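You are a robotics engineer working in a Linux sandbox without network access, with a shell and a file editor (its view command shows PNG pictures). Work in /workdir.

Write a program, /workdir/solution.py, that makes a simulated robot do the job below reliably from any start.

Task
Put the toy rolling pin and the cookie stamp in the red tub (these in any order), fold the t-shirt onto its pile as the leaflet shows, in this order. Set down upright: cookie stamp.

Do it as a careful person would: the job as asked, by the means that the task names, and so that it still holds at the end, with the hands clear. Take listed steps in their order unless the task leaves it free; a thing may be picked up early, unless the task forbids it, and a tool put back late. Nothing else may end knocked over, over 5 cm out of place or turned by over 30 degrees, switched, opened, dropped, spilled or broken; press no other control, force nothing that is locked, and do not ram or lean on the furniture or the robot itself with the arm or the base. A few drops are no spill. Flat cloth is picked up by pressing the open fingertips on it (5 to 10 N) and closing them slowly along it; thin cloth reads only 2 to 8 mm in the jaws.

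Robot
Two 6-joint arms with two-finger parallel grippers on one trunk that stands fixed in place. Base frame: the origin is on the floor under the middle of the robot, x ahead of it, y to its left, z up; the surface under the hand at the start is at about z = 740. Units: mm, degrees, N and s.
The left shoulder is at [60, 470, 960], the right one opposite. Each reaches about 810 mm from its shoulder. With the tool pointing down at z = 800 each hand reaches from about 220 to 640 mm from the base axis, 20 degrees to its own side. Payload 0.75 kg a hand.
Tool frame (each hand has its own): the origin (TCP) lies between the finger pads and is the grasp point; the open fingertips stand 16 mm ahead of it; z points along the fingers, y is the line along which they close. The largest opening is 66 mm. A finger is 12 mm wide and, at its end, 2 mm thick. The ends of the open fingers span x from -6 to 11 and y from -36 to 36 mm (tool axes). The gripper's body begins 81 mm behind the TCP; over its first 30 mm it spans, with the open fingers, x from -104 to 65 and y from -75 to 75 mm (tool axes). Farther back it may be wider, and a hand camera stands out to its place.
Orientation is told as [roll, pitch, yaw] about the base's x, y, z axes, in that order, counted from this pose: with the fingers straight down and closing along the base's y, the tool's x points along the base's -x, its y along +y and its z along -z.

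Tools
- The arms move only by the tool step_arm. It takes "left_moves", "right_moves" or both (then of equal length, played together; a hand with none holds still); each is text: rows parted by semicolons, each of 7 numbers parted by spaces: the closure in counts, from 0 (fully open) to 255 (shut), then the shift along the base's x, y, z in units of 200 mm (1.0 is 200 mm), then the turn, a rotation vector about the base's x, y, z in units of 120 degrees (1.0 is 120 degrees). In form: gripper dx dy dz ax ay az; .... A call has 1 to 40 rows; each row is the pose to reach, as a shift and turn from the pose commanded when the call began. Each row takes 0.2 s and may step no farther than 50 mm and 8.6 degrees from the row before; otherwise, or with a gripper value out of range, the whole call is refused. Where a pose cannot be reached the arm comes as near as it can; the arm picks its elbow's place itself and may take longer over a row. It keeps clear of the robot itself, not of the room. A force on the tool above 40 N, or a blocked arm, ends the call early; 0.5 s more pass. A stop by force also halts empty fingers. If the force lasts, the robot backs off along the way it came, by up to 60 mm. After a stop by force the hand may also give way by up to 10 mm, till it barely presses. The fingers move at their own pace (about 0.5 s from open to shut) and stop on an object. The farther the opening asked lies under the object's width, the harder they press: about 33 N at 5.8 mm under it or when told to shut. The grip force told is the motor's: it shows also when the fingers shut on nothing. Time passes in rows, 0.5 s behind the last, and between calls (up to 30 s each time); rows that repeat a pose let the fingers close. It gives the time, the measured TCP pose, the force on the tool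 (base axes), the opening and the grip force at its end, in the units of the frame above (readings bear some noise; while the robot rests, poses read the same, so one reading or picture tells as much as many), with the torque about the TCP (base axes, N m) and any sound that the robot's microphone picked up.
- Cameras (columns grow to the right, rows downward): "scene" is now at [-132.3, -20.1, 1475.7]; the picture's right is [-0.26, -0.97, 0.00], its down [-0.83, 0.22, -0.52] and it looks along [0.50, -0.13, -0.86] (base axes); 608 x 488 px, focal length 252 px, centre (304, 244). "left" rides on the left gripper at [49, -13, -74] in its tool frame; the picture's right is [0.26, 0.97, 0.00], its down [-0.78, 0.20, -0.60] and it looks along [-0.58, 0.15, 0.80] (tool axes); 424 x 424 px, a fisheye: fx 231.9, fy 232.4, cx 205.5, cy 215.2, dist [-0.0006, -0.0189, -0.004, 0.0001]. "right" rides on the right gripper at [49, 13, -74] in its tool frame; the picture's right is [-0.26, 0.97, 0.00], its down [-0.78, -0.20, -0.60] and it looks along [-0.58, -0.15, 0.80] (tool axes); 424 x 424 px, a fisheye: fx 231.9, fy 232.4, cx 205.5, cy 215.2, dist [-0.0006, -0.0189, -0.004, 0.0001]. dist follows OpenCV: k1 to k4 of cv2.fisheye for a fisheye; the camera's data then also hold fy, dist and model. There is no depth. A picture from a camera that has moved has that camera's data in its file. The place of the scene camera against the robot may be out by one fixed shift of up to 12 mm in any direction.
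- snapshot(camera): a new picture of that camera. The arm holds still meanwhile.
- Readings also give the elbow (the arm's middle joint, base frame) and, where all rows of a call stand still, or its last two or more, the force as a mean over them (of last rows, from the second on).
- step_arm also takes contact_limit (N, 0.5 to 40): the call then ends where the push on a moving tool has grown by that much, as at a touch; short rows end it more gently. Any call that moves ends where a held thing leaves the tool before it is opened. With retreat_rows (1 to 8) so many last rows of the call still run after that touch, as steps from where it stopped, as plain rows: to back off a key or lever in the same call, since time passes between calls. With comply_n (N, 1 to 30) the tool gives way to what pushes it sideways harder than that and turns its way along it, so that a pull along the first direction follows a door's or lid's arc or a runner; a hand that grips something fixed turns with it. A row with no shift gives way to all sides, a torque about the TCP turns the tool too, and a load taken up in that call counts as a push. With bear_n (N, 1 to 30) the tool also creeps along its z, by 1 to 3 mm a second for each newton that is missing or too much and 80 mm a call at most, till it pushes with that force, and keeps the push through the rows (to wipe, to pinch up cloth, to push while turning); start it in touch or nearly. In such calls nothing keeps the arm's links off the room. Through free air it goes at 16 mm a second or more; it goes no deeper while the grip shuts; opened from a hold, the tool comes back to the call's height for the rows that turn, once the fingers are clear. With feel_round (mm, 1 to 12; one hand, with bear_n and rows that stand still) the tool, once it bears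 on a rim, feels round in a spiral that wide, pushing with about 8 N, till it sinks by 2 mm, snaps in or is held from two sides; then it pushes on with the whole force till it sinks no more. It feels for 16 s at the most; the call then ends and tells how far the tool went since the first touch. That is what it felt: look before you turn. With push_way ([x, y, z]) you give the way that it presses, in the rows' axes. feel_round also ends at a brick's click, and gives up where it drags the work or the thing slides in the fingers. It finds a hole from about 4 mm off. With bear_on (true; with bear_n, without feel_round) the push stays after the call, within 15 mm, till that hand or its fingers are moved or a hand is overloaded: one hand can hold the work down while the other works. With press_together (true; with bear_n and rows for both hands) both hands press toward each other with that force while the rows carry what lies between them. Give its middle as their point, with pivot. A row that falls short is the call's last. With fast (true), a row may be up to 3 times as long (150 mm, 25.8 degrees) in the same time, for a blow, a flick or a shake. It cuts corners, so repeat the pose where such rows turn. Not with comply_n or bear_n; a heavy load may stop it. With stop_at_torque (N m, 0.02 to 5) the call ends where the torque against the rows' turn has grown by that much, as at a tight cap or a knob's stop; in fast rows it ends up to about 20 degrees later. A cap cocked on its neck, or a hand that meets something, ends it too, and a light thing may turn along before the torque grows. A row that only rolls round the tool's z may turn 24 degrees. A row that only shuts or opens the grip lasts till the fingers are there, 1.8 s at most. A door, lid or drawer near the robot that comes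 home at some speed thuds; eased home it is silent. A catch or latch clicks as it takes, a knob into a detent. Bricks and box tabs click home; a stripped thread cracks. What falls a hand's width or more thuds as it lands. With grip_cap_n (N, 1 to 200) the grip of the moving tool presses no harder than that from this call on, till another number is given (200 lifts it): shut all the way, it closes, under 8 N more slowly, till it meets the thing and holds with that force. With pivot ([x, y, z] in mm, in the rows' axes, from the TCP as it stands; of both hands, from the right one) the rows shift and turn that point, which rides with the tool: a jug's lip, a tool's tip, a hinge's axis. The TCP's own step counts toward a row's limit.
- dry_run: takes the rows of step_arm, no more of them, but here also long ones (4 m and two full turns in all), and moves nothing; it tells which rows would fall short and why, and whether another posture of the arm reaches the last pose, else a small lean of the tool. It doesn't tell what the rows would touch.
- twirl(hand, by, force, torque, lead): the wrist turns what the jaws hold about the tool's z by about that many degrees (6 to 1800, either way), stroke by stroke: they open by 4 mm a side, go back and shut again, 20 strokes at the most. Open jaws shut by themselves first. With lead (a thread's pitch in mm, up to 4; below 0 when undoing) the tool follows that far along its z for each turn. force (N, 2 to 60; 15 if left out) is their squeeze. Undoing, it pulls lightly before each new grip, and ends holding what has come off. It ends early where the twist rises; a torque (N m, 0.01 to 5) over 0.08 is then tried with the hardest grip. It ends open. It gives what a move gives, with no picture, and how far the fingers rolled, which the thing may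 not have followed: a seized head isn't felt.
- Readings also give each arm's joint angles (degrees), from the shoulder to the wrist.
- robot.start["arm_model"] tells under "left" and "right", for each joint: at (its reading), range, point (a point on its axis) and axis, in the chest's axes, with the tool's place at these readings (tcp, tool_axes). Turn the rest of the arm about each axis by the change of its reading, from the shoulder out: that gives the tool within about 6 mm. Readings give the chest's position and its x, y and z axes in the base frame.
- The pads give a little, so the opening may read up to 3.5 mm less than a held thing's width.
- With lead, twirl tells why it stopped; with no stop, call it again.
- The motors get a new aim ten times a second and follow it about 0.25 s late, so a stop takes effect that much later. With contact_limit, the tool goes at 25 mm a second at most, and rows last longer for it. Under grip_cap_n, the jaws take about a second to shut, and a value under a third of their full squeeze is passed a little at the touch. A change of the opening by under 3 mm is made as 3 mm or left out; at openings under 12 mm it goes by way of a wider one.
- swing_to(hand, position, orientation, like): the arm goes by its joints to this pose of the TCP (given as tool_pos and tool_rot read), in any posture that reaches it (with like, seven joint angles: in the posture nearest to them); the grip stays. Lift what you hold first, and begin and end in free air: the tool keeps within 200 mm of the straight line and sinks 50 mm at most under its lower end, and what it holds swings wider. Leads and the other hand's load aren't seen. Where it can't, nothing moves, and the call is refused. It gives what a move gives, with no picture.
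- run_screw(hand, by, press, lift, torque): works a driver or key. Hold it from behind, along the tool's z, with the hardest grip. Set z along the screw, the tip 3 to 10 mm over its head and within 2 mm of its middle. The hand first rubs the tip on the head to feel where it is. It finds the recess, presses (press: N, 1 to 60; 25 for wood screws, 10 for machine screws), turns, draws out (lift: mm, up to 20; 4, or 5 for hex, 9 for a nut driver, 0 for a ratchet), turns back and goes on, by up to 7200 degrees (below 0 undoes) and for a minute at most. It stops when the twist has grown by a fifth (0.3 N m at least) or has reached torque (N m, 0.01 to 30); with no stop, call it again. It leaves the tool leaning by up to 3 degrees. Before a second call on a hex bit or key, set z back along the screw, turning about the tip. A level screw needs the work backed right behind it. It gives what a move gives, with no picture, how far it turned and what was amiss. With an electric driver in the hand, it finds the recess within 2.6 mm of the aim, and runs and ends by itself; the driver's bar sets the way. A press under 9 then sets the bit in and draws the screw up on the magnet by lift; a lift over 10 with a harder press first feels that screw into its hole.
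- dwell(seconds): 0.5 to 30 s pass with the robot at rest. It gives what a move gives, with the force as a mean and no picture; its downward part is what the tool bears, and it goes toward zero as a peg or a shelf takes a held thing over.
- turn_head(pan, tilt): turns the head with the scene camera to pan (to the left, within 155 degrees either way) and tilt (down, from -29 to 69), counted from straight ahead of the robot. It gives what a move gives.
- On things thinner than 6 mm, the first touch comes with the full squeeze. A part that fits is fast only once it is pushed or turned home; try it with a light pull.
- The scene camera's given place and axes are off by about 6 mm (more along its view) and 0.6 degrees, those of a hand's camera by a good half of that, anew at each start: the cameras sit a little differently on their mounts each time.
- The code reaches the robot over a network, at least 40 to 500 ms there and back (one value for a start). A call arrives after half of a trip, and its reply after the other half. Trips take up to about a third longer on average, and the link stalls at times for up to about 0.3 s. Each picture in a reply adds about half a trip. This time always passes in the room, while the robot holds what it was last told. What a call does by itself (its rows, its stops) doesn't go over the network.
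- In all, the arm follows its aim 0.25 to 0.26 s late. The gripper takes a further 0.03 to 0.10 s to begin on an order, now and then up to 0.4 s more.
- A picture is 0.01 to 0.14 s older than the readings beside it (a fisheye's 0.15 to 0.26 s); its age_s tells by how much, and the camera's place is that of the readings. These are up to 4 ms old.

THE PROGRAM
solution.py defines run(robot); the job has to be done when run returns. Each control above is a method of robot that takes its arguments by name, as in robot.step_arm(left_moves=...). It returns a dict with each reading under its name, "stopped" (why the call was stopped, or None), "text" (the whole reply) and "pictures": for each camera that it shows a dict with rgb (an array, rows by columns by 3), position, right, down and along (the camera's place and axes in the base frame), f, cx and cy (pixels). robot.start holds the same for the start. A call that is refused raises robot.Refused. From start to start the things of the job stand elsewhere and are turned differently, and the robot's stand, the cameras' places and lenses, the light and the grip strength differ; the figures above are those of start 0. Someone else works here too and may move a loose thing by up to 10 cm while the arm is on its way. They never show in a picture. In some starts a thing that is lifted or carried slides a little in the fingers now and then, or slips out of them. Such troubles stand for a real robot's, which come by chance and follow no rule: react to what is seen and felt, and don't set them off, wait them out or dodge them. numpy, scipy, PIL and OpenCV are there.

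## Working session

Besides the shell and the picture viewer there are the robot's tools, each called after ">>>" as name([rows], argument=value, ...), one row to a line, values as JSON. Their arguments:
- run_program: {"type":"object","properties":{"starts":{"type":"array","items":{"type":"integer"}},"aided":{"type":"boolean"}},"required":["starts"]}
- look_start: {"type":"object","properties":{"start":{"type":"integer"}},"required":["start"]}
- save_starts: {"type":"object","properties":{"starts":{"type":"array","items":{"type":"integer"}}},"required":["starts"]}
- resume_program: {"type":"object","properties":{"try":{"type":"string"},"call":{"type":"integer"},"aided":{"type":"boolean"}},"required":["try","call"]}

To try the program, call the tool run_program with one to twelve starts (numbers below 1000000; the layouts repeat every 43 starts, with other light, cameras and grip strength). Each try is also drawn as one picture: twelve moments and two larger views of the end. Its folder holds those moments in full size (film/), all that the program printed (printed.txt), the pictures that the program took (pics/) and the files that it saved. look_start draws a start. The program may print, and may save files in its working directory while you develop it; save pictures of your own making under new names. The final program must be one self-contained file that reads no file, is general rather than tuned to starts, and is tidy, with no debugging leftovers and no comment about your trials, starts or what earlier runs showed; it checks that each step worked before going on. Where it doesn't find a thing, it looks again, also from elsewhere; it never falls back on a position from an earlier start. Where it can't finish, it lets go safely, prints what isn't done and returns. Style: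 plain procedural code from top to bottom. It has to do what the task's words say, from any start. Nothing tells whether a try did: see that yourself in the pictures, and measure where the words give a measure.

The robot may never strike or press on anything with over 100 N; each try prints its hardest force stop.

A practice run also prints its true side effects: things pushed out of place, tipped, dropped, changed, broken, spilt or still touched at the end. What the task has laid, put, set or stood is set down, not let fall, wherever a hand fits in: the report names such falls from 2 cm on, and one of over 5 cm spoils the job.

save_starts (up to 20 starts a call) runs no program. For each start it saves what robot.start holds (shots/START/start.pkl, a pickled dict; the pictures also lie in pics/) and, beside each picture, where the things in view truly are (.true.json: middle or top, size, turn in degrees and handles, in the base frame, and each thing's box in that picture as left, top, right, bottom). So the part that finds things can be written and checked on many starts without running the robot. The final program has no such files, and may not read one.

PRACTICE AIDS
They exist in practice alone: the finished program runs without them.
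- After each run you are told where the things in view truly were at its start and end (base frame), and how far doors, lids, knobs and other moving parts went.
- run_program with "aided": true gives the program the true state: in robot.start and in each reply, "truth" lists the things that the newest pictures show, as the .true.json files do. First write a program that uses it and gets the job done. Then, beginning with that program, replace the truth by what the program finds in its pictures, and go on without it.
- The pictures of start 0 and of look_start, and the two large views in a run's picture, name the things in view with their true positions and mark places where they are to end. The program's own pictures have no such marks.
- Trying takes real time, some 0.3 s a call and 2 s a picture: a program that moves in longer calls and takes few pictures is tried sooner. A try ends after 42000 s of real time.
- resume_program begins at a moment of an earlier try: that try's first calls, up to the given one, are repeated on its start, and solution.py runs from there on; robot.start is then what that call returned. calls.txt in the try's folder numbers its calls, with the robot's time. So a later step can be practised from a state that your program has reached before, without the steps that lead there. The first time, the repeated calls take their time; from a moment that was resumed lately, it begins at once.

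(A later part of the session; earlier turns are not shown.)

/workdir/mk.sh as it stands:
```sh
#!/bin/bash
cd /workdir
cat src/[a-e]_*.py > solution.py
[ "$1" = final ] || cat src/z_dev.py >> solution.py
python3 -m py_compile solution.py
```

```bash
cd /workdir && cat src/c_toys.py src/e_run.py; cat src/z_dev.py; cat r.sh
```

```text
# ---------------------------------------------------------------- toys
# middle, grip and carry are heights over the toy's foot and the table; spot is its place in the tub.

TOYS = {
    "cookie stamp": SimpleNamespace(shape=STAMP, middle=31, grip=34, carry=56, width=29, radius=70, twist=0, spot=(-64, 16, 0)),
    "rolling pin": SimpleNamespace(shape=PIN, middle=16, grip=7, carry=78, width=31, radius=100, twist=90, spot=(4, -15, 4)),
}
PADS_BEHIND_TIPS = 7
GRIP_LEAN = 13
PROPPED_RISE = 12  # of the pin's middle, when one handle rests on the tub's rim
TUB_SHEEN = 16  # the paleness that light on the tub's floor may have
GOOD_FIT = 0.6


def search(what, finder):
    """What finder makes of the head camera's picture, trying other head poses while it is unsure."""
    park(*HANDS)
    for pan, tilt in (None, None), (-15, 50), (5, 55), (-35, 55), (-15, 62):
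        if pan is not None:
            state.reply = state.robot.turn_head(pan=pan, tilt=tilt)
        found = finder(look("scene"))
        if found is not None and found.fit > GOOD_FIT:
            return found
    raise Trouble(f"the {what} is not to be seen")


def find_tub():
    return search("red tub", lambda camera: match(camera, redness(camera), TUB, at((500, 150), TUB_RIM), 0, 300, 90, 150))


def find_toy(name, tub):
    toy, middle = TOYS[name], at(tub.place - (60, 60, 0), TABLE + TOYS[name].middle)
    return search(name, lambda camera: match(camera, paleness(camera), toy.shape, middle, 0, 240, toy.twist, toy.radius))


def holds(toy):
    return -10 < gap("left") - toy.width < 5


def close_on(toy):
    """Shut the jaws and tell whether the toy is between them."""
    closing = [way(opening=toy.width + 8), way(opening=toy.width - 2), way(opening=0), way()]
    if not move({"left": closing}, touching=True):
        move({"left": closing[2:]}, touching=True)
    return holds(toy)


def pick(toy, found, opening):
    """Look at the toy from close by, grip it and tell whether it is in the jaws."""
    for _ in range(3):
        outward = bearing("left", found.place)
        yaw = outward + 20 + wrap(found.yaw - outward - 20, 180) if toy.twist else outward
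        grip = found.place + (toy.grip - toy.middle) * UP
        over = grip + 50 * UP - 15 * unit(yaw)
        move({"left": [way(at(over, TABLE + 130), yaw, 10 * unit(yaw), opening), way(over)]})
        camera = look("left")
        seen = match(camera, paleness(camera), toy.shape, found.place, found.yaw, 45, toy.twist / 4, toy.radius)
        if seen.fit < GOOD_FIT:
            return False
        moved, found = span(seen.place - found.place), seen
        if moved < 20:
            break
    yaw += wrap(found.yaw - yaw, 180) if toy.twist else 0
    grip = at(found.place + PADS_BEHIND_TIPS * unit(yaw), grip[2])
    if move({"left": [way(grip + 40 * UP, yaw, GRIP_LEAN * unit(yaw)), way(grip)]}, step=20) and close_on(toy):
        return True
    move({"left": [way(opening=opening), way(), way(here("left") + 80 * UP)]})
    return False


def spot_in(tub, toy):
    along, across, yaw = toy.spot
    return at(tub.place + along * unit(tub.yaw) + across * unit(tub.yaw + 90), TUB_FLOOR + toy.middle), tub.yaw + yaw


def hide_toy(camera, toy, place, yaw):
    for part in toy.shape:
        hide(camera, place + 1.05 * part @ turn(yaw * UP).T)


def tub_past_hand(toy, tub):
    """Where the head camera sees the tub, past the hand and the toy in it."""
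    camera, pose = look("scene"), read_pose("left")
    tcp, axes = tool_frame(pose)
    hide(camera, tcp + GRIPPER_BODY @ axes.T)
    hide_fingers(camera, "left")
    hide_toy(camera, toy, pose[:3] - PADS_BEHIND_TIPS * unit(pose[3]) + (toy.middle - toy.grip) * UP, pose[3])
    return match(camera, redness(camera), TUB, tub.place, tub.yaw, 130, 40, 150)


def carry_to_tub(toy, tub):
    """Bring the held toy over the tub, following that if it has been moved. Gives the tub as last seen."""
    height, onward = TABLE + toy.carry + toy.grip, 0
    for _ in range(5):
        spot, yaw = spot_in(tub, toy)
        yaw = yaw if toy.twist else bearing("left", spot)
        lifted = way(at(here("left"), height), 0.75 * state.pose["left"][3] + 0.25 * yaw)
        move({"left": [lifted, way(at(spot + onward * unit(0), height), yaw, GRIP_LEAN * unit(yaw))]}, step=30)
        if not holds(toy):
            break
        seen = tub_past_hand(toy, tub)
        if seen.fit < GOOD_FIT:
            onward = 80  # the gripper covers a tub that lies farther off
        elif span(seen.place - tub.place) > 20:
            tub, onward = seen, 0
        else:
            break
    return tub


def set_in_tub(toy, tub):
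    """Carry the held toy to the tub and set it down there; false if that did not work."""
    tub = carry_to_tub(toy, tub)
    if not holds(toy):
        return False
    spot, yaw, height = spot_in(tub, toy)[0], state.pose["left"][3], here("left")[2]
    spot += PADS_BEHIND_TIPS * unit(yaw)
    for share in 0, 0.2, 0.4:
        low = at(spot + share * (tub.place - spot), TUB_FLOOR + toy.grip - 2)
        arrived = move({"left": [way(at(low, height), yaw, GRIP_LEAN * unit(yaw)), way(low + 12 * UP)]}, step=15)
        arrived = arrived and go("left", low, step=5, touching=True)
        if arrived or not holds(toy):
            break
    arrived = arrived and holds(toy)
    move({"left": [way(opening=toy.width + 11), way(), way(at(here("left"), TUB_RIM + 50))]}, step=25)
    return arrived


def look_in_tub():
    """The tub as the empty hand sees it, and the toys in it, each marked if it has to be set anew."""
    tub = find_tub()
    for _ in range(3):
        over = at(tub.place - 55 * unit(tub.yaw), TUB_RIM + 60)
        move({"left": [way(over + 50 * UP, tub.yaw, 0, OPEN), way(over)]})
        camera, expected = look("left"), tub
        tub = match(camera, redness(camera), TUB, tub.place, tub.yaw, 130, 30, 150)
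        if tub.fit < GOOD_FIT:
            tub = find_tub()
        elif span(tub.place - expected.place) < 35:
            break
    inside, pale = {}, paleness(camera)
    for name, toy in reversed(TOYS.items()):
        spot, yaw = spot_in(tub, toy)
        for along in 0, 65, 130:
            seen = match(camera, pale, toy.shape, spot + along * unit(tub.yaw), yaw, 45, toy.twist / 4, toy.radius)
            seen.fit *= plan_view(camera, pale, seen.place, 4, 2).mean() > TUB_SHEEN
            if seen.fit > GOOD_FIT or toy.twist:
                break
        seen.astray = abs((seen.place - spot) @ unit(tub.yaw)) > 22
        if toy.twist and seen.astray:
            seen.place[2] += PROPPED_RISE
        if seen.fit > GOOD_FIT and abs((seen.place - tub.place) @ unit(tub.yaw + 90)) < 45:
            inside[name] = seen
            hide_toy(camera, toy, seen.place, seen.yaw)
    if len(inside) == len(TOYS):
        inside["cookie stamp"].astray = False
    return tub, inside


def put_toys_in_tub():
    set_down = set()
    for _ in range(9):
        tub, inside = look_in_tub()
        wanting = [name for name in TOYS if name not in set_down or name not in inside or inside[name].astray]
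        if not wanting:
            return tub
        name = max(wanting, key=lambda name: name in inside)
        toy = TOYS[name]
        found, opening = (inside[name], toy.width + 14) if name in inside else (find_toy(name, tub), 58)
        set_down.discard(name)
        if pick(toy, found, opening) and set_in_tub(toy, tub):
            set_down.add(name)
    raise Trouble("the toys could not be set in the tub")


# ---------------------------------------------------------------- the job

def begin(robot):
    state.robot, state.reply = robot, robot.start
    state.errors, state.head_error = {hand: np.zeros(6) for hand in HANDS}, np.zeros(3)
    state.pose = {hand: read_pose(hand) for hand in HANDS}
    state.drag = {hand: np.zeros(3) for hand in HANDS}
    state.sent = {hand: aim(hand, state.pose[hand], 0) for hand in HANDS}


def clear_hands():
    """Lower what the hands still hold, let go of it and take them away."""
    shut = [hand for hand in HANDS if state.pose[hand][6] == 0]
    if shut:
        move({hand: [way(at(here(hand), min(here(hand)[2], PILE_TOP + 20)))] for hand in shut}, step=25, touching=True)
        move({hand: [way(opening=45), way()] for hand in shut}, touching=True)
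    park(*HANDS)


def fold_shirt(tub):
    fold_sides_in(tub)
    strip, home = measure_strip(), find_pile()
    if abs(strip.width - PILE_SIZE[1] + 15) > 35:
        raise Trouble("the t-shirt's sides did not fold in")
    pile, outline = fetch_pile(home, strip), None
    try:
        fold_onto_pile(measure_strip(), pile)
        outline = (shirt_outlines(PACKET_TOP)[0] - pile.place) * (1, 1, 0) @ turn(pile.yaw * UP)
    finally:
        clear_hands()
        return_pile(pile, home, outline)
    if np.abs(np.r_[outline.max(0)[:2], -outline.min(0)[:2]] - np.tile(PILE_SIZE / 2, 2)).max() > 28:
        raise Trouble("the t-shirt does not lie square on its pile")


def run(robot):
    begin(robot)
    to_do = ["put the toys in the tub", "fold the t-shirt onto its pile"]
    try:
        calibrate()
        tub = put_toys_in_tub()
        to_do.pop(0)
        fold_shirt(tub)
    except (Trouble, robot.Refused) as trouble:
        print(f"Not done: {'; '.join(to_do)} ({trouble}).")
    clear_hands()


# ================================================================ development harness
import os, time, traceback
def L(*a):
    with open('log.txt','a') as f: print(*a,file=f)
def I(x):
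    if isinstance(x,dict): return {k[0]:I(v) for k,v in x.items()}
    if isinstance(x,str): return x
    return np.round(np.asarray(x,float)).astype(int).tolist()
def J(*a): return ' '.join(str(I(x)) for x in a).replace(', ',',').replace("'",'')
def note(*a): L('  N',J(*a))
D=SimpleNamespace(n=0,T={},t0=time.time(),m=0,ims=[])
def caller():
    return '<'.join([f.name for f in traceback.extract_stack()[::-1] if f.name not in ('caller','step_arm','play','move','go','<module>','run','<lambda>','match','snapshot','look','wrapper','real_run') and 'solution' in f.filename or f.filename=='<string>' and f.name!='<module>'][:2])
class Logged:
    def __init__(s,r): s.r=r; s.start=r.start; s.Refused=r.Refused
    def keep(s,r):
        D.n+=1
        for t in r.get('truth',[]): D.T[t['name']]=t
        return r
    def snapshot(s,**k): return s.keep(s.r.snapshot(**k))
    def turn_head(s,**k): L('head',k); return s.keep(s.r.turn_head(**k))
    def step_arm(s,**k):
        r=s.keep(s.r.step_arm(**k)); old=state.reply; state.reply=r
        for h in HANDS:
            if h+'_moves' in k: L(f"#{D.n} {r['time_s']:.0f} [{time.time()-D.t0:.0f}] {caller()} {h[0]}",J(state.pose[h][:6],'e',read_pose(h)[:3]-here(h),'F',r[h+'_wrist_force']),'w',gap(h),J('q',r[h+'_joint angles']),'!! '+r['stopped'] if r['stopped'] else '')
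        for l in r['text'].split('\n'):
            if l and not any(l.startswith(k) for k in ('time_s','left_','right_','chest','head','right joints','left joints','stopped','stops so')): L('  !>',l)
        return r
_match=match
def match(camera,image,shape,place,yaw,shift,twist,radius,blur=4):
    m=_match(camera,image,shape,place,yaw,shift,twist,radius,blur); D.m+=1
    L(f'  M{D.m} #{D.n}',caller(),J(m.place,m.yaw,'d',(m.place-place)[:2]),'fit %.2f'%m.fit)
    g=radius*1.15/100; im=np.stack([plan_view(camera,np.ascontiguousarray(camera['rgb'][...,c]),m.place,100,g) for c in(2,1,0)],-1)
    k=silhouette(camera,shape,m.place,m.yaw,100,g); im[plan_view(camera,camera['clear'],m.place,100,g)<.5]//=2; im[cv2.dilate(k,np.ones((3,3)))>k]=(255,0,255); im[98:103,100]=im[100,98:103]=255; im=im[::-1,::-1].copy()
    cv2.putText(im,f'M{D.m} {m.fit:.2f}',(2,12),0,.45,(0,255,255),1); D.ims.append(im)
    ims=D.ims+[im*0]*(-len(D.ims)%9); cv2.imwrite('matches.png',np.vstack([np.hstack(ims[i:i+9]) for i in range(0,len(ims),9)]))
    return m
def joints(h,s):
    p,R=tool_frame(s); w=p-200*R[:,2]-SHOULDER[h]; az=heading(w); (_,e1,_),r=arm_angles(h,p,R); e1=np.radians(e1)
    f=w-306*(np.cos(e1)*unit(az)+np.sin(e1)*UP); f/=np.linalg.norm(f)
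    n=unit(az+90); m=np.cross(f,R[:,2]); q6=np.degrees(np.arctan2(np.linalg.norm(m),f@R[:,2])); m/=np.linalg.norm(m)
    q5=np.degrees(np.arctan2(np.cross(n,m)@f,n@m)); q7=np.degrees(np.arctan2(np.cross(m,R[:,1])@R[:,2],m@R[:,1]))
    return az,78.8-np.degrees(e1),q5,q6,q7,r
_play=play
def play(poses,*a):
    for h,ps in poses.items():
        q=np.array([joints(h,s) for s in ps]); bad=(np.abs(q[:,4])>168)|(q[:,3]<10)|(q[:,3]>122)|(q[:,5]<130)|(np.abs(q[:,2])>100)
        if bad.any(): L('  ! wrist',caller(),h,J(q[bad.argmax()],ps[bad.argmax()]))
        sl=[slack(h,s) for s in ps]
        if min(sl)<-4: L('  ! short',caller(),h,J(min(sl),ps[np.argmin(sl)]))
    n=len(ps); ds=[apart(*[poses[h][i] if h in poses else state.pose[h] for h in HANDS]) for i in range(n)]; i=np.argmin([d.min() for d in ds])
    if ds[i].min()<160: L('  ! near',caller(),i,n,J(ds[i].min(),np.unravel_index(ds[i].argmin(),(3,3))))
    return _play(poses,*a)
def shirt_truth(tag):
    t=D.T.get('teal t-shirt',{}); L('  T',tag,D.n,J(*[x for k in('top_z','corners','own_corners','neck') if k in t for x in(k[:3],t[k])]))
def view(tag,z=742,yaw=15):
    park('left','right'); o=trace_shirt(look('scene'),z+3).points; p=at((o.min(0)+o.max(0))/2,z)
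    go('right',at(p+25*unit(yaw),z+270),yaw,-6*unit(yaw),66,step=48); c=look('right'); shirt_truth(tag)
    im=np.stack([plan_view(c,np.ascontiguousarray(c['rgb'][...,k]),p+6*UP,240,1.) for k in(2,1,0)],-1)[::-1,::-1][(20 if tag=='1' else 95):(461 if tag=='1' else 386),95:386].copy()
    im[20::50,::5]=255; im[::5,45::50]=255; cv2.imwrite(f'view_{tag}.png',im); park('right')
def side_view(tag):
    c=look('scene'); u,v=[int(x) for x in pixels(c,here('right')-90*UP)]; im=np.pad(c['rgb'][...,::-1],((60,60),(60,60),(0,0)))[v:v+120,u:u+120]
    cv2.imwrite(f'view_{tag}.png',cv2.resize(im,None,fx=2.5,fy=2.5,interpolation=cv2.INTER_CUBIC))
def pile_truth(tag):
    L('  P',tag,D.n,*[J(t['centre'],t['yaw']+90) for n,t in sorted(D.T.items()) if n.startswith('folded')])
def grade(pile):
    o=trace_shirt(look('scene'),PILE_TOP+14).points; q=(o-pile.place)@turn(pile.yaw*UP); st=[q[abs(q[:,0]-u)<12,1] for u in(-70,-25,25,65)]
    L('  G',J('u',[q[:,0].min(),q[:,0].max()],'l',[s.max() if len(s) else 0 for s in st],'r',[s.min() if len(s) else 0 for s in st]))
    y,t=D.T.get('folded yellow t-shirt'),D.T.get('teal t-shirt')
    if y: f=lambda p:((np.array(p)-y['centre'])@turn((y['yaw']+90)*UP))[...,:2]; L('  G',J('cor',f(t['corners']),'hem',f(t['own_corners'][:2]),'neck',f(t['neck']),'top',t['top_z']))
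def after(name,f,before=None):
    g=globals()[name]
    def wrapper(*a,**k):
        if before: before(*a)
        r=g(*a,**k); f(r,*a); return r
    globals()[name]=wrapper
after('calibrate',lambda r:L('  E',ERR()))
after('fold_sides_in',lambda r,t:view('1',yaw=90))
after('fetch_pile',lambda r,*a:(pile_truth('work'),L('  B',D.n,ERR())),lambda *a:pile_truth('home'))
after('fold_onto_pile',lambda r,s,p:(view('4',795),grade(p)))
after('return_pile',lambda r,*a:pile_truth('back'))
after('held_widths',lambda r:r is None or note('held',0,*r))
after('measure_strip',lambda r:note('folded',r.yaw,r.width,span(r.far-r.near)))
after('push_pile',lambda r,p,g,f,*a:note('push',f,p.place,p.yaw,'to',r.place,r.yaw,'goal',g.place,g.yaw))
def again(e):
    seterr(e); wake(); PL=find_pile((380,-260),80); fold_onto_pile(measure_strip(),PL)
real_run=run
def ALL(): real_run(state.robot)
def wake():
    for h in HANDS:
        if state.pose[h][6]<12: state.pose[h][6]=0
    move({h:[way(here(h)+UP*25),way(here(h))] for h in HANDS})
def run(robot):
    begin(Logged(robot)); L(os.getcwd())
    for f in sorted(os.listdir('/workdir/q')):
        try: os.rename('/workdir/q/'+f,'/workdir/q_'+f); code=open('/workdir/q_'+f).read(); os.remove('/workdir/q_'+f); break
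        except OSError: pass
    else: code=open('/workdir/default_job.txt').read()
    L('JOB',code)
    try: exec(code,globals())
    except Trouble as e: L('TROUBLE',e); print('TROUBLE',e)
    except Exception: L('TROUBLE',traceback.format_exc()); print(traceback.format_exc()[-400:])
def links(h,s):
    p,R=tool_frame(s); (az,e1,_),r=arm_angles(h,p,R); e1=np.radians(e1)
    return [SHOULDER[h],SHOULDER[h]+306*(np.cos(e1)*unit(az)+np.sin(e1)*UP),p-200*R[:,2],p-90*R[:,2]]
def apart(l,r):
    t=np.linspace(0,1,16)[:,None]; A,B=links('left',l),links('right',r)
    return np.array([[np.linalg.norm((A[i]+t*(A[i+1]-A[i]))[:,None]-(B[j]+t*(B[j+1]-B[j])),axis=2).min() for j in range(3)] for i in range(3)])
def cams(tag,names=('right','left','scene')):
    ims=[]
    for n in names:
        c=look(n); im=c['rgb'][...,::-1]
        if n=='scene':
            u,v=[int(x) for x in pixels(c,here('right')-90*UP)]; im=cv2.resize(np.pad(im,((70,70),(70,70),(0,0)))[v:v+140,u:u+140],(300,300),interpolation=cv2.INTER_CUBIC)
        else: im=cv2.resize(im[::-1,::-1],(300,300),interpolation=cv2.INTER_AREA)
        ims.append(im)
    cv2.imwrite(f'cam_{tag}.png',np.vstack(ims))
def plan(tag,c=None,z=748):
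    c=c or look('scene'); im=np.stack([plan_view(c,np.ascontiguousarray(c['rgb'][...,k]),at((500,-70),z),150,1.8) for k in(2,1,0)],-1)[::-1,::-1][:,50:251].copy(); cv2.imwrite(f'view_{tag}.png',im)
def profile(pile,tag='5',side=90):
    n=unit(pile.yaw+side); go('right',at(pile.place-170*n,900),pile.yaw+side,10*n,66,step=48); go('right',at(pile.place-150*n,800),None,46*n); c=look('right')
    u,z=np.meshgrid(np.arange(-125,126,1.)*np.sign(side),np.arange(850,729,-1.)); pts=at(pile.place-30*n,0)+u[...,None]*unit(pile.yaw)+z[...,None]*UP
    a,b=pixels(c,pts); cv2.imwrite(f'view_{tag}.png',cv2.remap(c['rgb'][...,::-1].copy(),a.astype(np.float32),b.astype(np.float32),cv2.INTER_CUBIC)); go('right',at(pile.place-170*n,900),None,10*n); park('right')
_carry=carry
def carry(ways,step):
    _carry(ways,step)
    if 'fold_sides_in' in caller() and here('left')[2]>1040 and state.robot.start.get('truth') is not None:
        look('scene'); t=D.T.get('teal t-shirt',{}); l=here('left'); R=turn(heading(here('right')-l)*UP); L('  N hang',J((np.array(t['own_corners'])-at(l,740))@R))
def ERR(): return str(np.round(np.r_[state.errors['left'],state.errors['right'],state.head_error[:2]],2).tolist()).replace(' ','')
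def seterr(e):
    e=np.array(e,float); state.errors=dict(zip(HANDS,e[:12].reshape(2,6))); state.head_error=at(e[12:],0)
    for h in HANDS: resync(h)
#!/bin/bash
cd /workdir; ./h.sh "$1" | sed 's/ N bent 0//; s/_start/_/'; for d in runs/$1; do echo -n "${d#runs/*start}:"; grep -E 'pinch<take' $d/log.txt | sed -E 's/.*take_\w+ (.).* w (\S+).*/\1\2/' | grep -vE '[45][0-9]\.' | tr '\n' ' '; cat $d/printed.txt | head -3; done; echo
n=$(ls -d runs/$1 | wc -l); c=$((n>7?6:n)); S=.55 python3 views.py 12 "$1/view_1.png"; cp v/a.png v/b.png; S=1 C=20 python3 views.py $c "$1/view_4.png"; python3 -c "
import cv2,numpy as np;a,b=cv2.imread('v/b.png'),cv2.imread('v/a.png');a=a[:,:160*$n];a=np.hstack([a[:,i*160+18:i*160+143] for i in range($n)]);w=max(a.shape[1],b.shape[1]);cv2.imwrite('v/a.png',np.vstack([np.pad(x,((0,0),(0,w-x.shape[1]),(0,0))) for x in(a,b)]))"
```

```bash
cd /workdir && ./mk.sh final && wc -l solution.py && python3 -m pyflakes solution.py 2>&1 | head; grep -nE "truth|open\(|imwrite|print\(|TODO|debug|time\." solution.py; python3 - <<'E'
import ast,re
src=open('/workdir/solution.py').read(); t=ast.parse(src)
names=[n.name for n in t.body if isinstance(n,(ast.FunctionDef,ast.ClassDef))]
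for n in t.body:
    if isinstance(n,ast.Assign):
        for x in ast.walk(n.targets[0]):
            if isinstance(x,ast.Name): names.append(x.id)
print([n for n in names if len(re.findall(r'\b'+n+r'\b',src))<2], max(len(l) for l in src.split('\n')))
E
ls runs | tail -12; ls runs/$(ls runs | tail -1); ls runs/$(ls runs | tail -1)/film; tail -5 runs/$(ls runs | tail -1)/calls.txt
```

```text
1099 solution.py
python3.13: No module named pyflakes
1098:        print(f"Not done: {'; '.join(to_do)} ({trouble}).")
[] 128
064_start18
065_start19
066_start10
066_start22
066_start27
066_start43
066_start44
066_start46
066_start52
066_start54
066_start56
066_start6
calls.txt
film
film.png
log.txt
matches.png
pics
printed.txt
solution.py
view_1.png
view_4.png
00_0s.png
01_34s.png
02_57s.png
03_82s.png
04_110s.png
05_142s.png
06_163s.png
07_207s.png
08_256s.png
09_278s.png
10_294s.png
11_325s.png
154 315.0 s step_arm
155 315.9 s step_arm
156 321.2 s step_arm
157 324.9 s step_arm
158 325.1 s snapshot
```

>>> run_program(starts=[87,90,93,98,101,103,106,109,111,114])

```text
start 87: the program ran to its end; ended at 234 s after 117 calls; force stops 0; side effects: none; picture: runs/067_start87/film.png
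truly, at the start (base frame, mm): toy rolling pin middle [272.0, 189.0, 756.0], turned -98.0 degrees; kid tub top [455.0, 260.0, 744.0], turned -90.0 degrees; cookie stamp middle [387.0, 145.0, 771.0], turned -105.0 degrees; teal t-shirt middle [455.0, -90.0, 742.0], its own corners (two of the hem, then the upper outer ends) [[237.0, 43.0, 742.0], [264.0, -257.0, 743.0], [576.0, -310.0, 743.0], [536.0, 149.0, 743.0]], the middle of its top edge [634.0, -74.0, 742.0], 100% lying open; red tub middle [455.0, 260.0, 762.0], turned -90.0 degrees
truly, at the end (base frame, mm): toy rolling pin middle [460.0, 237.0, 760.0], turned 4.0 degrees; kid tub top [455.0, 253.0, 744.0], turned -88.0 degrees; cookie stamp middle [393.0, 266.0, 775.0], turned -91.0 degrees; teal t-shirt middle [379.0, -448.0, 794.0], its own corners (two of the hem, then the upper outer ends) [[453.0, -415.0, 791.0], [450.0, -487.0, 790.0], [443.0, -465.0, 787.0], [430.0, -482.0, 795.0]], the middle of its top edge [476.0, -439.0, 782.0], 30% lying open; jam tart middle [315.0, -665.0, 750.0], turned -90.0 degrees; chocolate brownie middle [405.0, -665.0, 751.0], turned -95.0 degrees; honey bun middle [315.0, -750.0, 752.0], turned -90.0 degrees; cake square middle [405.0, -750.0, 752.0], turned -86.0 degrees; folded yellow t-shirt middle [390.0, -447.0, 770.0], turned -89.0 degrees; folded pink t-shirt middle [395.0, -451.0, 750.0], turned -90.0 degrees; hexagon cake middle [295.0, 660.0, 758.0], turned -90.0 degrees; red tub middle [455.0, 253.0, 762.0], turned -88.0 degrees; white pastry box inner wall middle [390.0, -852.0, 741.0], turned to 0.0 degrees (shut 90.0, open 0.0); white pastry box wall top middle [390.0, -879.0, 741.0], turned to -0.0 degrees (shut 90.0, open 0.0); birthday candle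 middle [424.0, 720.0, 775.0], turned -90.0 degrees; white pastry box right front ear middle [284.0, -906.0, 741.0], turned to -0.0 degrees (shut 90.0, open 0.0)
truly, parts that move: white pastry box inner wall turns from 90 (shut) to 0 (open) degrees: 0 at the start, 0 to 0 on the way, 0 at the end; white pastry box wall top turns from 90 (shut) to 0 (open) degrees: -0 at the start, -0 to -0 on the way, -0 at the end; white pastry box right front ear turns from 90 (shut) to 0 (open) degrees: -0 at the start, -0 to -0 on the way, -0 at the end; white pastry box front wall turns from 90 (shut) to 0 (open) degrees: -0 at the start, -0 to -0 on the way, -0 at the end; white pastry box left front ear turns from 90 (shut) to 0 (open) degrees: -0 at the start, -0 to -0 on the way, -0 at the end

start 90: the program ran to its end; ended at 150 s after 71 calls; force stops 0; side effects: none; picture: runs/067_start90/film.png
truly, at the start (base frame, mm): toy rolling pin middle [311.0, 80.0, 756.0], turned -94.0 degrees; kid tub top [505.0, 110.0, 744.0], turned -90.0 degrees; cookie stamp middle [308.0, -57.0, 771.0], turned -105.0 degrees; teal t-shirt middle [505.0, -240.0, 742.0], its own corners (two of the hem, then the upper outer ends) [[287.0, -107.0, 742.0], [314.0, -407.0, 743.0], [626.0, -460.0, 743.0], [586.0, -1.0, 743.0]], the middle of its top edge [684.0, -224.0, 742.0], 100% lying open; red tub middle [505.0, 110.0, 762.0], turned -90.0 degrees
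truly, at the end (base frame, mm): toy rolling pin middle [512.0, 99.0, 760.0], turned 5.0 degrees; kid tub top [505.0, 107.0, 744.0], turned -90.0 degrees; cookie stamp middle [443.0, 124.0, 775.0], turned -82.0 degrees; teal t-shirt middle [500.0, -73.0, 746.0], its own corners (two of the hem, then the upper outer ends) [[303.0, -19.0, 742.0], [294.0, -95.0, 741.0], [604.0, -58.0, 741.0], [596.0, -141.0, 746.0]], the middle of its top edge [672.0, -77.0, 742.0], 56% lying open; folded yellow t-shirt middle [398.0, -610.0, 770.0], turned -95.0 degrees; hexagon cake middle [345.0, 510.0, 758.0], turned -90.0 degrees; folded pink t-shirt middle [403.0, -606.0, 750.0], turned -98.0 degrees; hexagon cake middle [345.0, 600.0, 758.0], turned -90.0 degrees; birthday candle middle [474.0, 570.0, 775.0], turned -90.0 degrees; jam tart middle [365.0, -815.0, 750.0], turned -90.0 degrees; low wooden block middle [450.0, 620.0, 753.0], turned -90.0 degrees; chocolate brownie middle [455.0, -815.0, 751.0], turned -95.0 degrees; honey bun middle [365.0, -900.0, 752.0], turned -90.0 degrees; t-shirt leaflet middle [649.0, -698.0, 873.0], turned -91.0 degrees; cake square middle [455.0, -900.0, 752.0], turned -86.0 degrees
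Not done: fold the t-shirt onto its pile (the t-shirt's sides did not fold in).

start 93: the program ran to its end; ended at 255 s after 126 calls; force stops 0; side effects: none; picture: runs/067_start93/film.png
truly, at the start (base frame, mm): toy rolling pin middle [317.0, 130.0, 756.0], turned -86.0 degrees; kid tub top [505.0, 210.0, 744.0], turned -90.0 degrees; cookie stamp middle [448.0, 100.0, 771.0], turned -117.0 degrees; teal t-shirt middle [505.0, -140.0, 742.0], its own corners (two of the hem, then the upper outer ends) [[287.0, -7.0, 742.0], [314.0, -307.0, 743.0], [626.0, -360.0, 743.0], [586.0, 99.0, 743.0]], the middle of its top edge [684.0, -124.0, 742.0], 100% lying open; red tub middle [505.0, 210.0, 762.0], turned -90.0 degrees
truly, at the end (base frame, mm): toy rolling pin middle [505.0, 193.0, 760.0], turned 3.0 degrees; kid tub top [506.0, 206.0, 744.0], turned -90.0 degrees; cookie stamp middle [440.0, 223.0, 775.0], turned -107.0 degrees; teal t-shirt middle [416.0, -524.0, 795.0], its own corners (two of the hem, then the upper outer ends) [[500.0, -523.0, 791.0], [478.0, -570.0, 786.0], [458.0, -546.0, 797.0], [457.0, -577.0, 804.0]], the middle of its top edge [508.0, -545.0, 782.0], 27% lying open; jam tart middle [365.0, -715.0, 750.0], turned -90.0 degrees; folded yellow t-shirt middle [424.0, -529.0, 770.0], turned -104.0 degrees; folded pink t-shirt middle [425.0, -534.0, 750.0], turned -105.0 degrees; hexagon cake middle [345.0, 610.0, 758.0], turned -90.0 degrees; chocolate brownie middle [455.0, -715.0, 751.0], turned -95.0 degrees; honey bun middle [365.0, -800.0, 752.0], turned -90.0 degrees; cake square middle [455.0, -800.0, 752.0], turned -86.0 degrees; hexagon cake middle [345.0, 700.0, 758.0], turned -90.0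 degrees; red tub middle [506.0, 206.0, 762.0], turned -90.0 degrees; white pastry box inner wall middle [440.0, -902.0, 741.0], turned to 0.0 degrees (shut 90.0, open 0.0); low wooden block middle [450.0, 720.0, 753.0], turned -90.0 degrees; white pastry box right front ear middle [334.0, -956.0, 741.0], turned to -0.0 degrees (shut 90.0, open 0.0)
truly, parts that move: white pastry box inner wall turns from 90 (shut) to 0 (open) degrees: 0 at the start, 0 to 0 on the way, 0 at the end; white pastry box right front ear turns from 90 (shut) to 0 (open) degrees: -0 at the start, -0 to -0 on the way, -0 at the end; white pastry box wall top turns from 90 (shut) to 0 (open) degrees: -0 at the start, -0 to -0 on the way, -0 at the end; white pastry box front wall turns from 90 (shut) to 0 (open) degrees: -0 at the start, -0 to -0 on the way, -0 at the end

start 98: the program ran to its end; ended at 290 s after 140 calls; force stops 0; side effects: none; picture: runs/067_start98/film.png
truly, at the start (base frame, mm): toy rolling pin middle [366.0, 127.0, 756.0], turned -103.0 degrees; kid tub top [555.0, 160.0, 744.0], turned -90.0 degrees; cookie stamp middle [504.0, -1.0, 771.0], turned -79.0 degrees; teal t-shirt middle [555.0, -190.0, 742.0], its own corners (two of the hem, then the upper outer ends) [[337.0, -57.0, 742.0], [364.0, -357.0, 743.0], [676.0, -410.0, 743.0], [636.0, 49.0, 743.0]], the middle of its top edge [734.0, -174.0, 742.0], 100% lying open; red tub middle [555.0, 160.0, 762.0], turned -90.0 degrees
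truly, at the end (base frame, mm): toy rolling pin middle [562.0, 142.0, 760.0], turned 4.0 degrees; kid tub top [556.0, 156.0, 744.0], turned -89.0 degrees; cookie stamp middle [485.0, 174.0, 775.0], turned -66.0 degrees; teal t-shirt middle [456.0, -578.0, 795.0], its own corners (two of the hem, then the upper outer ends) [[546.0, -511.0, 788.0], [549.0, -607.0, 787.0], [497.0, -536.0, 802.0], [507.0, -606.0, 807.0]], the middle of its top edge [545.0, -558.0, 790.0], 27% lying open; folded yellow t-shirt middle [454.0, -577.0, 770.0], turned -81.0 degrees; hexagon cake middle [395.0, 560.0, 758.0], turned -90.0 degrees; folded pink t-shirt middle [460.0, -577.0, 750.0], turned -81.0 degrees; jam tart middle [415.0, -765.0, 750.0], turned -90.0 degrees; hexagon cake middle [395.0, 650.0, 758.0], turned -90.0 degrees; chocolate brownie middle [505.0, -765.0, 751.0], turned -95.0 degrees; honey bun middle [415.0, -850.0, 752.0], turned -90.0 degrees; low wooden block middle [500.0, 670.0, 753.0], turned -90.0 degrees; cake square middle [505.0, -850.0, 752.0], turned -86.0 degrees
truly, parts that move: white pastry box inner wall turns from 90 (shut) to 0 (open) degrees: 0 at the start, 0 to 0 on the way, 0 at the end; white pastry box front wall turns from 90 (shut) to 0 (open) degrees: -0 at the start, -0 to -0 on the way, -0 at the end; white pastry box right front ear turns from 90 (shut) to 0 (open) degrees: -0 at the start, -0 to -0 on the way, -0 at the end

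start 101: the program ran to its end; ended at 234 s after 122 calls; force stops 0; side effects: none; picture: runs/067_start101/film.png
truly, at the start (base frame, mm): toy rolling pin middle [323.0, 146.0, 756.0], turned -106.0 degrees; kid tub top [505.0, 210.0, 744.0], turned -90.0 degrees; cookie stamp middle [461.0, 61.0, 771.0], turned -70.0 degrees; teal t-shirt middle [505.0, -140.0, 742.0], its own corners (two of the hem, then the upper outer ends) [[287.0, -7.0, 742.0], [314.0, -307.0, 743.0], [626.0, -360.0, 743.0], [586.0, 99.0, 743.0]], the middle of its top edge [684.0, -124.0, 742.0], 100% lying open; red tub middle [505.0, 210.0, 762.0], turned -90.0 degrees; folded yellow t-shirt middle [399.0, -442.0, 770.0], turned -89.0 degrees; folded pink t-shirt middle [405.0, -437.0, 750.0], turned -91.0 degrees
truly, at the end (base frame, mm): toy rolling pin middle [507.0, 196.0, 760.0], turned 4.0 degrees; kid tub top [505.0, 210.0, 744.0], turned -90.0 degrees; cookie stamp middle [444.0, 229.0, 775.0], turned -59.0 degrees; teal t-shirt middle [395.0, -435.0, 796.0], its own corners (two of the hem, then the upper outer ends) [[487.0, -425.0, 788.0], [472.0, -465.0, 791.0], [434.0, -437.0, 795.0], [439.0, -488.0, 810.0]], the middle of its top edge [489.0, -436.0, 788.0], 26% lying open; jam tart middle [365.0, -715.0, 750.0], turned -90.0 degrees; hexagon cake middle [345.0, 610.0, 758.0], turned -90.0 degrees; chocolate brownie middle [455.0, -715.0, 751.0], turned -95.0 degrees; honey bun middle [365.0, -800.0, 752.0], turned -90.0 degrees; folded yellow t-shirt middle [401.0, -434.0, 770.0], turned -91.0 degrees; folded pink t-shirt middle [408.0, -439.0, 750.0], turned -92.0 degrees; cake square middle [455.0, -800.0, 752.0], turned -86.0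 degrees; hexagon cake middle [345.0, 700.0, 758.0], turned -90.0 degrees; red tub middle [505.0, 210.0, 762.0], turned -90.0 degrees; birthday candle middle [474.0, 720.0, 775.0], turned -90.0 degrees; low wooden block middle [450.0, 720.0, 753.0], turned -90.0 degrees; white pastry box inner wall middle [440.0, -902.0, 741.0], turned to 0.0 degrees (shut 90.0, open 0.0)
truly, parts that move: white pastry box inner wall turns from 90 (shut) to 0 (open) degrees: 0 at the start, 0 to 0 on the way, 0 at the end; white pastry box right front ear turns from 90 (shut) to 0 (open) degrees: -0 at the start, -0 to -0 on the way, -0 at the end; white pastry box wall top turns from 90 (shut) to 0 (open) degrees: -0 at the start, -0 to -0 on the way, -0 at the end; white pastry box front wall turns from 90 (shut) to 0 (open) degrees: -0 at the start, -0 to -0 on the way, -0 at the end

start 103: the program ran to its end; ended at 321 s after 153 calls; force stops 0; side effects: none; picture: runs/067_start103/film.png
truly, at the start (base frame, mm): toy rolling pin middle [316.0, 63.0, 756.0], turned -97.0 degrees; kid tub top [505.0, 110.0, 744.0], turned -90.0 degrees; cookie stamp middle [397.0, -10.0, 771.0], turned -102.0 degrees; teal t-shirt middle [505.0, -240.0, 742.0], its own corners (two of the hem, then the upper outer ends) [[287.0, -107.0, 742.0], [314.0, -407.0, 743.0], [626.0, -460.0, 743.0], [586.0, -1.0, 743.0]], the middle of its top edge [684.0, -224.0, 742.0], 100% lying open; red tub middle [505.0, 110.0, 762.0], turned -90.0 degrees
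truly, at the end (base frame, mm): toy rolling pin middle [511.0, 101.0, 760.0], turned 5.0 degrees; kid tub top [496.0, 112.0, 744.0], turned -89.0 degrees; cookie stamp middle [466.0, 137.0, 775.0], turned -92.0 degrees; teal t-shirt middle [433.0, -614.0, 793.0], its own corners (two of the hem, then the upper outer ends) [[541.0, -604.0, 796.0], [502.0, -678.0, 789.0], [489.0, -650.0, 798.0], [472.0, -661.0, 803.0]], the middle of its top edge [530.0, -600.0, 804.0], 29% lying open; hexagon cake middle [345.0, 510.0, 758.0], turned -90.0 degrees; folded yellow t-shirt middle [427.0, -612.0, 770.0], turned -95.0 degrees; folded pink t-shirt middle [432.0, -616.0, 750.0], turned -94.0 degrees; hexagon cake middle [345.0, 600.0, 758.0], turned -90.0 degrees; jam tart middle [365.0, -815.0, 750.0], turned -90.0 degrees; low wooden block middle [450.0, 620.0, 753.0], turned -90.0 degrees; chocolate brownie middle [455.0, -815.0, 751.0], turned -95.0 degrees; honey bun middle [365.0, -900.0, 752.0], turned -90.0 degrees; cake square middle [455.0, -900.0, 752.0], turned -86.0 degrees
truly, parts that move: white pastry box inner wall turns from 90 (shut) to 0 (open) degrees: 0 at the start, 0 to 0 on the way, 0 at the end; white pastry box wall top turns from 90 (shut) to 0 (open) degrees: -0 at the start, -0 to -0 on the way, -0 at the end; white pastry box front wall turns from 90 (shut) to 0 (open) degrees: -0 at the start, -0 to -0 on the way, -0 at the end

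start 106: the program ran to its end; ended at 278 s after 138 calls; force stops 0; side effects: none; picture: runs/067_start106/film.png
truly, at the start (base frame, mm): toy rolling pin middle [309.0, 81.0, 756.0], turned -86.0 degrees; kid tub top [505.0, 110.0, 744.0], turned -90.0 degrees; cookie stamp middle [452.0, -41.0, 771.0], turned -114.0 degrees; teal t-shirt middle [505.0, -239.0, 742.0], its own corners (two of the hem, then the upper outer ends) [[287.0, -107.0, 742.0], [314.0, -407.0, 743.0], [626.0, -460.0, 743.0], [586.0, -1.0, 743.0]], the middle of its top edge [684.0, -224.0, 742.0], 100% lying open; red tub middle [505.0, 110.0, 762.0], turned -90.0 degrees
truly, at the end (base frame, mm): toy rolling pin middle [509.0, 73.0, 760.0], turned 4.0 degrees; kid tub top [505.0, 107.0, 744.0], turned -90.0 degrees; cookie stamp middle [435.0, 132.0, 775.0], turned -101.0 degrees; teal t-shirt middle [413.0, -565.0, 793.0], its own corners (two of the hem, then the upper outer ends) [[499.0, -507.0, 786.0], [515.0, -609.0, 791.0], [450.0, -557.0, 788.0], [465.0, -595.0, 796.0]], the middle of its top edge [505.0, -540.0, 784.0], 28% lying open; hexagon cake middle [345.0, 510.0, 758.0], turned -90.0 degrees; folded yellow t-shirt middle [415.0, -561.0, 770.0], turned -75.0 degrees; folded pink t-shirt middle [421.0, -560.0, 750.0], turned -77.0 degrees; hexagon cake middle [345.0, 600.0, 758.0], turned -90.0 degrees; birthday candle middle [474.0, 570.0, 775.0], turned -90.0 degrees; jam tart middle [365.0, -815.0, 750.0], turned -90.0 degrees; low wooden block middle [450.0, 620.0, 753.0], turned -90.0 degrees; chocolate brownie middle [455.0, -815.0, 751.0], turned -95.0 degrees; honey bun middle [365.0, -900.0, 752.0], turned -90.0 degrees;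 cake square middle [455.0, -900.0, 752.0], turned -86.0 degrees
truly, parts that move: white pastry box inner wall turns from 90 (shut) to 0 (open) degrees: 0 at the start, 0 to 0 on the way, 0 at the end

start 109: the program ran to its end; ended at 342 s after 147 calls; force stops 0; side effects: none; picture: runs/067_start109/film.png
truly, at the start (base frame, mm): toy rolling pin middle [289.0, 184.0, 756.0], turned -86.0 degrees; kid tub top [455.0, 260.0, 744.0], turned -90.0 degrees; cookie stamp middle [397.0, 147.0, 771.0], turned -105.0 degrees; teal t-shirt middle [455.0, -90.0, 742.0], its own corners (two of the hem, then the upper outer ends) [[237.0, 43.0, 742.0], [264.0, -257.0, 743.0], [576.0, -310.0, 743.0], [536.0, 149.0, 743.0]], the middle of its top edge [634.0, -74.0, 742.0], 100% lying open; red tub middle [455.0, 260.0, 762.0], turned -90.0 degrees
truly, at the end (base frame, mm): toy rolling pin middle [457.0, 247.0, 760.0], turned 5.0 degrees; kid tub top [455.0, 260.0, 744.0], turned -90.0 degrees; cookie stamp middle [391.0, 279.0, 775.0], turned -91.0 degrees; teal t-shirt middle [353.0, -480.0, 794.0], its own corners (two of the hem, then the upper outer ends) [[434.0, -443.0, 788.0], [441.0, -533.0, 788.0], [390.0, -507.0, 787.0], [409.0, -509.0, 805.0]], the middle of its top edge [447.0, -472.0, 784.0], 27% lying open; jam tart middle [315.0, -665.0, 750.0], turned -90.0 degrees; chocolate brownie middle [405.0, -665.0, 751.0], turned -95.0 degrees; honey bun middle [315.0, -750.0, 752.0], turned -90.0 degrees; folded yellow t-shirt middle [366.0, -481.0, 770.0], turned -89.0 degrees; folded pink t-shirt middle [369.0, -485.0, 750.0], turned -90.0 degrees; cake square middle [405.0, -750.0, 752.0], turned -86.0 degrees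; hexagon cake middle [295.0, 660.0, 758.0], turned -90.0 degrees; red tub middle [455.0, 260.0, 762.0], turned -90.0 degrees; white pastry box inner wall middle [390.0, -852.0, 741.0], turned to 0.0 degrees (shut 90.0, open 0.0); white pastry box wall top middle [390.0, -879.0, 741.0], turned to -0.0 degrees (shut 90.0, open 0.0); white pastry box right front ear middle [284.0, -906.0, 741.0], turned to -0.0 degrees (shut 90.0, open 0.0); birthday candle middle [424.0, 720.0, 775.0], turned -90.0 degrees
truly, parts that move: white pastry box inner wall turns from 90 (shut) to 0 (open) degrees: 0 at the start, 0 to 0 on the way, 0 at the end; white pastry box wall top turns from 90 (shut) to 0 (open) degrees: -0 at the start, -0 to -0 on the way, -0 at the end; white pastry box right front ear turns from 90 (shut) to 0 (open) degrees: -0 at the start, -0 to -0 on the way, -0 at the end; white pastry box front wall turns from 90 (shut) to 0 (open) degrees: -0 at the start, -0 to -0 on the way, -0 at the end; white pastry box left front ear turns from 90 (shut) to 0 (open) degrees: -0 at the start, -0 to -0 on the way, -0 at the end

start 111: the program ran to its end; ended at 355 s after 158 calls; force stops 0; side effects: none; picture: runs/067_start111/film.png
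truly, at the start (base frame, mm): toy rolling pin middle [356.0, 86.0, 756.0], turned -78.0 degrees; kid tub top [555.0, 160.0, 744.0], turned -90.0 degrees; cookie stamp middle [444.0, 9.0, 771.0], turned -102.0 degrees; teal t-shirt middle [555.0, -190.0, 742.0], its own corners (two of the hem, then the upper outer ends) [[337.0, -57.0, 742.0], [364.0, -357.0, 743.0], [676.0, -410.0, 743.0], [636.0, 49.0, 743.0]], the middle of its top edge [734.0, -174.0, 742.0], 100% lying open; red tub middle [555.0, 160.0, 762.0], turned -90.0 degrees
truly, at the end (base frame, mm): toy rolling pin middle [563.0, 152.0, 760.0], turned 4.0 degrees; kid tub top [556.0, 159.0, 744.0], turned -90.0 degrees; cookie stamp middle [489.0, 179.0, 775.0], turned -85.0 degrees; teal t-shirt middle [491.0, -562.0, 795.0], its own corners (two of the hem, then the upper outer ends) [[583.0, -560.0, 786.0], [557.0, -641.0, 788.0], [547.0, -555.0, 797.0], [533.0, -600.0, 802.0]], the middle of its top edge [582.0, -583.0, 786.0], 28% lying open; hexagon cake middle [395.0, 560.0, 758.0], turned -90.0 degrees; jam tart middle [415.0, -765.0, 750.0], turned -90.0 degrees; folded yellow t-shirt middle [499.0, -550.0, 770.0], turned -102.0 degrees; folded pink t-shirt middle [503.0, -555.0, 750.0], turned -102.0 degrees; hexagon cake middle [395.0, 650.0, 758.0], turned -90.0 degrees; chocolate brownie middle [505.0, -765.0, 751.0], turned -95.0 degrees; honey bun middle [415.0, -850.0, 752.0], turned -90.0 degrees; low wooden block middle [500.0, 670.0, 753.0], turned -90.0 degrees; cake square middle [505.0, -850.0, 752.0], turned -86.0 degrees
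truly, parts that move: white pastry box inner wall turns from 90 (shut) to 0 (open) degrees: 0 at the start, 0 to 0 on the way, 0 at the end; white pastry box wall top turns from 90 (shut) to 0 (open) degrees: -0 at the start, -0 to -0 on the way, -0 at the end; white pastry box front wall turns from 90 (shut) to 0 (open) degrees: -0 at the start, -0 to -0 on the way, -0 at the end

start 114: the program ran to its end; ended at 396 s after 155 calls; force stops 0; side effects: none; picture: runs/067_start114/film.png
truly, at the start (base frame, mm): toy rolling pin middle [324.0, 104.0, 756.0], turned -85.0 degrees; kid tub top [505.0, 110.0, 744.0], turned -90.0 degrees; cookie stamp middle [457.0, -39.0, 771.0], turned -72.0 degrees; teal t-shirt middle [505.0, -240.0, 742.0], its own corners (two of the hem, then the upper outer ends) [[287.0, -107.0, 742.0], [314.0, -407.0, 743.0], [626.0, -460.0, 743.0], [586.0, -1.0, 743.0]], the middle of its top edge [684.0, -224.0, 742.0], 100% lying open; red tub middle [505.0, 110.0, 762.0], turned -90.0 degrees; folded yellow t-shirt middle [432.0, -588.0, 770.0], turned -101.0 degrees; folded pink t-shirt middle [437.0, -585.0, 750.0], turned -104.0 degrees
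truly, at the end (base frame, mm): toy rolling pin middle [510.0, 99.0, 760.0], turned 4.0 degrees; kid tub top [505.0, 109.0, 744.0], turned -90.0 degrees; cookie stamp middle [438.0, 127.0, 775.0], turned -62.0 degrees; teal t-shirt middle [427.0, -570.0, 797.0], its own corners (two of the hem, then the upper outer ends) [[510.0, -563.0, 787.0], [497.0, -613.0, 788.0], [462.0, -556.0, 796.0], [487.0, -603.0, 797.0]], the middle of its top edge [521.0, -579.0, 785.0], 28% lying open; hexagon cake middle [345.0, 510.0, 758.0], turned -90.0 degrees; folded yellow t-shirt middle [433.0, -575.0, 770.0], turned -100.0 degrees; folded pink t-shirt middle [435.0, -580.0, 750.0], turned -101.0 degrees; hexagon cake middle [345.0, 600.0, 758.0], turned -90.0 degrees; birthday candle middle [474.0, 570.0, 775.0], turned -90.0 degrees; jam tart middle [365.0, -815.0, 750.0], turned -90.0 degrees; low wooden block middle [450.0, 620.0, 753.0], turned -90.0 degrees; chocolate brownie middle [455.0, -815.0, 751.0], turned -95.0 degrees; honey bun middle [365.0, -900.0, 752.0], turned -90.0 degrees; cake square middle [455.0, -900.0, 752.0], turned -86.0 degrees
truly, parts that move: white pastry box inner wall turns from 90 (shut) to 0 (open) degrees: 0 at the start, 0 to 0 on the way, 0 at the end
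```

View /workdir/runs/067_start90/film.png

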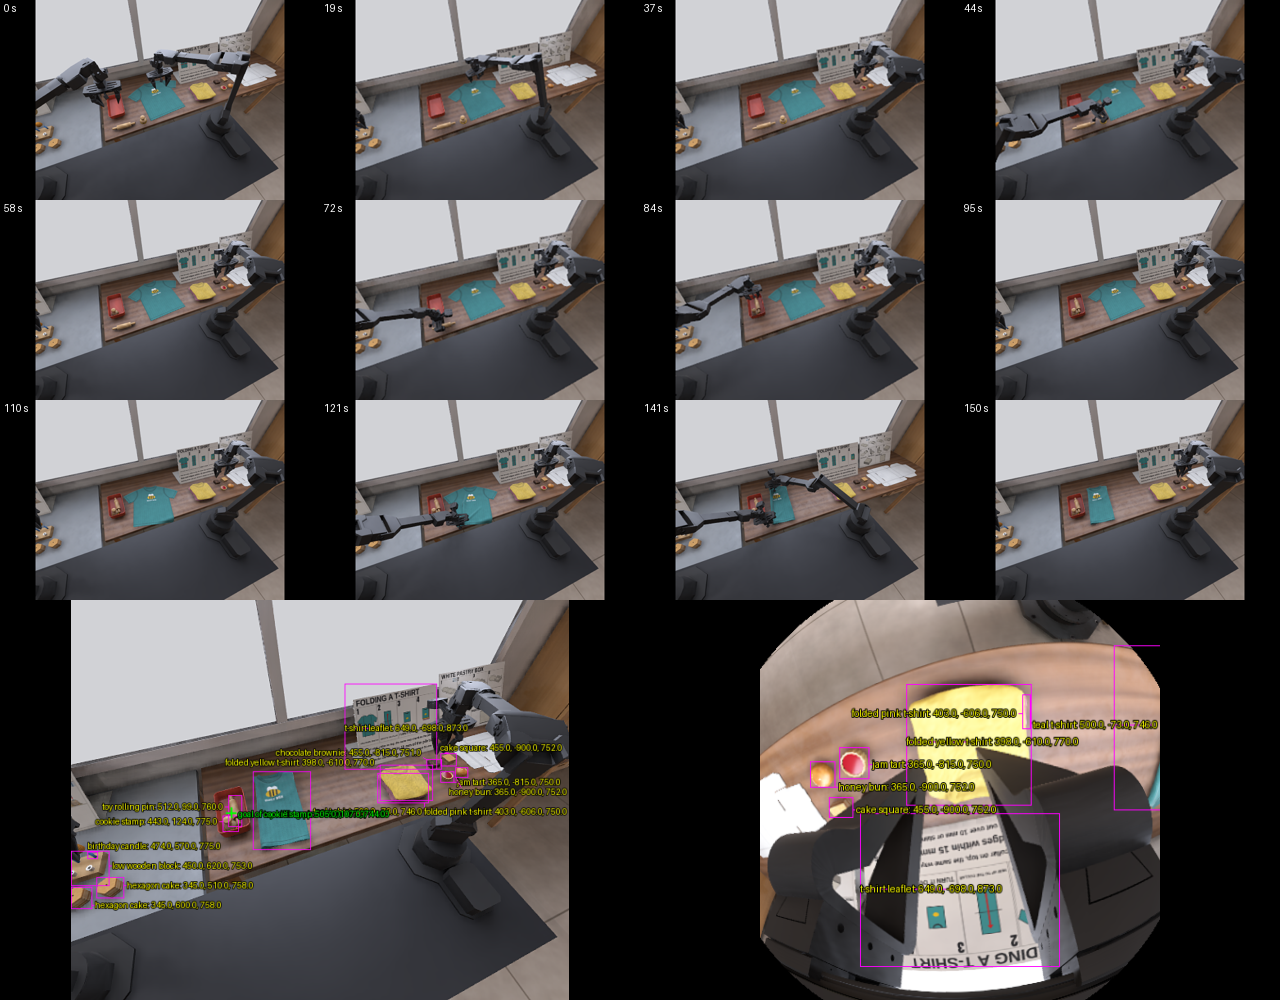

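```bash
cd /workdir && ls runs/067_start90/pics | grep png | tr '\n' ' '; tail -32 runs/067_start90/calls.txt | tr '\n' ';'; cat runs/067_start90/pics/$(ls runs/067_start90/pics | grep json | tail -1) | head -c 600
```

```text
000_left.png 000_right.png 000_scene.png 002_scene.png 004_left.png 007_left.png 011_right.png 013_right.png 017_scene.png 019_left.png 022_scene.png 024_left.png 029_scene.png 035_scene.png 037_left.png 040_scene.png 042_left.png 048_scene.png 054_scene.png 056_left.png 059_scene.png 061_left.png 067_scene.png 069_left.png 074_scene.png 076_right.png 083_scene.png 086_scene.png 087_scene.png 40 80.2 s step_arm;41 81.7 s step_arm;42 84.1 s step_arm;43 87.0 s step_arm;44 87.3 s snapshot;45 91.1 s step_arm;46 91.4 s snapshot;47 94.9 s step_arm;48 95.2 s snapshot;49 100.0 s step_arm;50 100.3 s snapshot;51 102.7 s step_arm;52 105.7 s step_arm;53 109.6 s step_arm;54 109.9 s snapshot;55 114.1 s step_arm;56 114.4 s snapshot;57 116.3 s step_arm;58 118.8 s step_arm;59 120.4 s step_arm;60 120.8 s snapshot;61 125.1 s step_arm;62 125.4 s snapshot;63 128.2 s step_arm;64 130.6 s step_arm;65 135.3 s step_arm;66 141.0 s step_arm;67 141.3 s snapshot;68 144.3 s step_arm;69 148.3 s step_arm;70 148.7 s snapshot;71 149.3 s snapshot;{"position": [-125.0, -31.1, 1487.4], "right": [-0.3544, -0.9351, 0.0], "down": [-0.7233, 0.2741, -0.6339], "along": [0.5927, -0.2246, -0.7735], "f": 284.2, "cx": 304.0, "cy": 244.0, "age_s": 0.043}
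```

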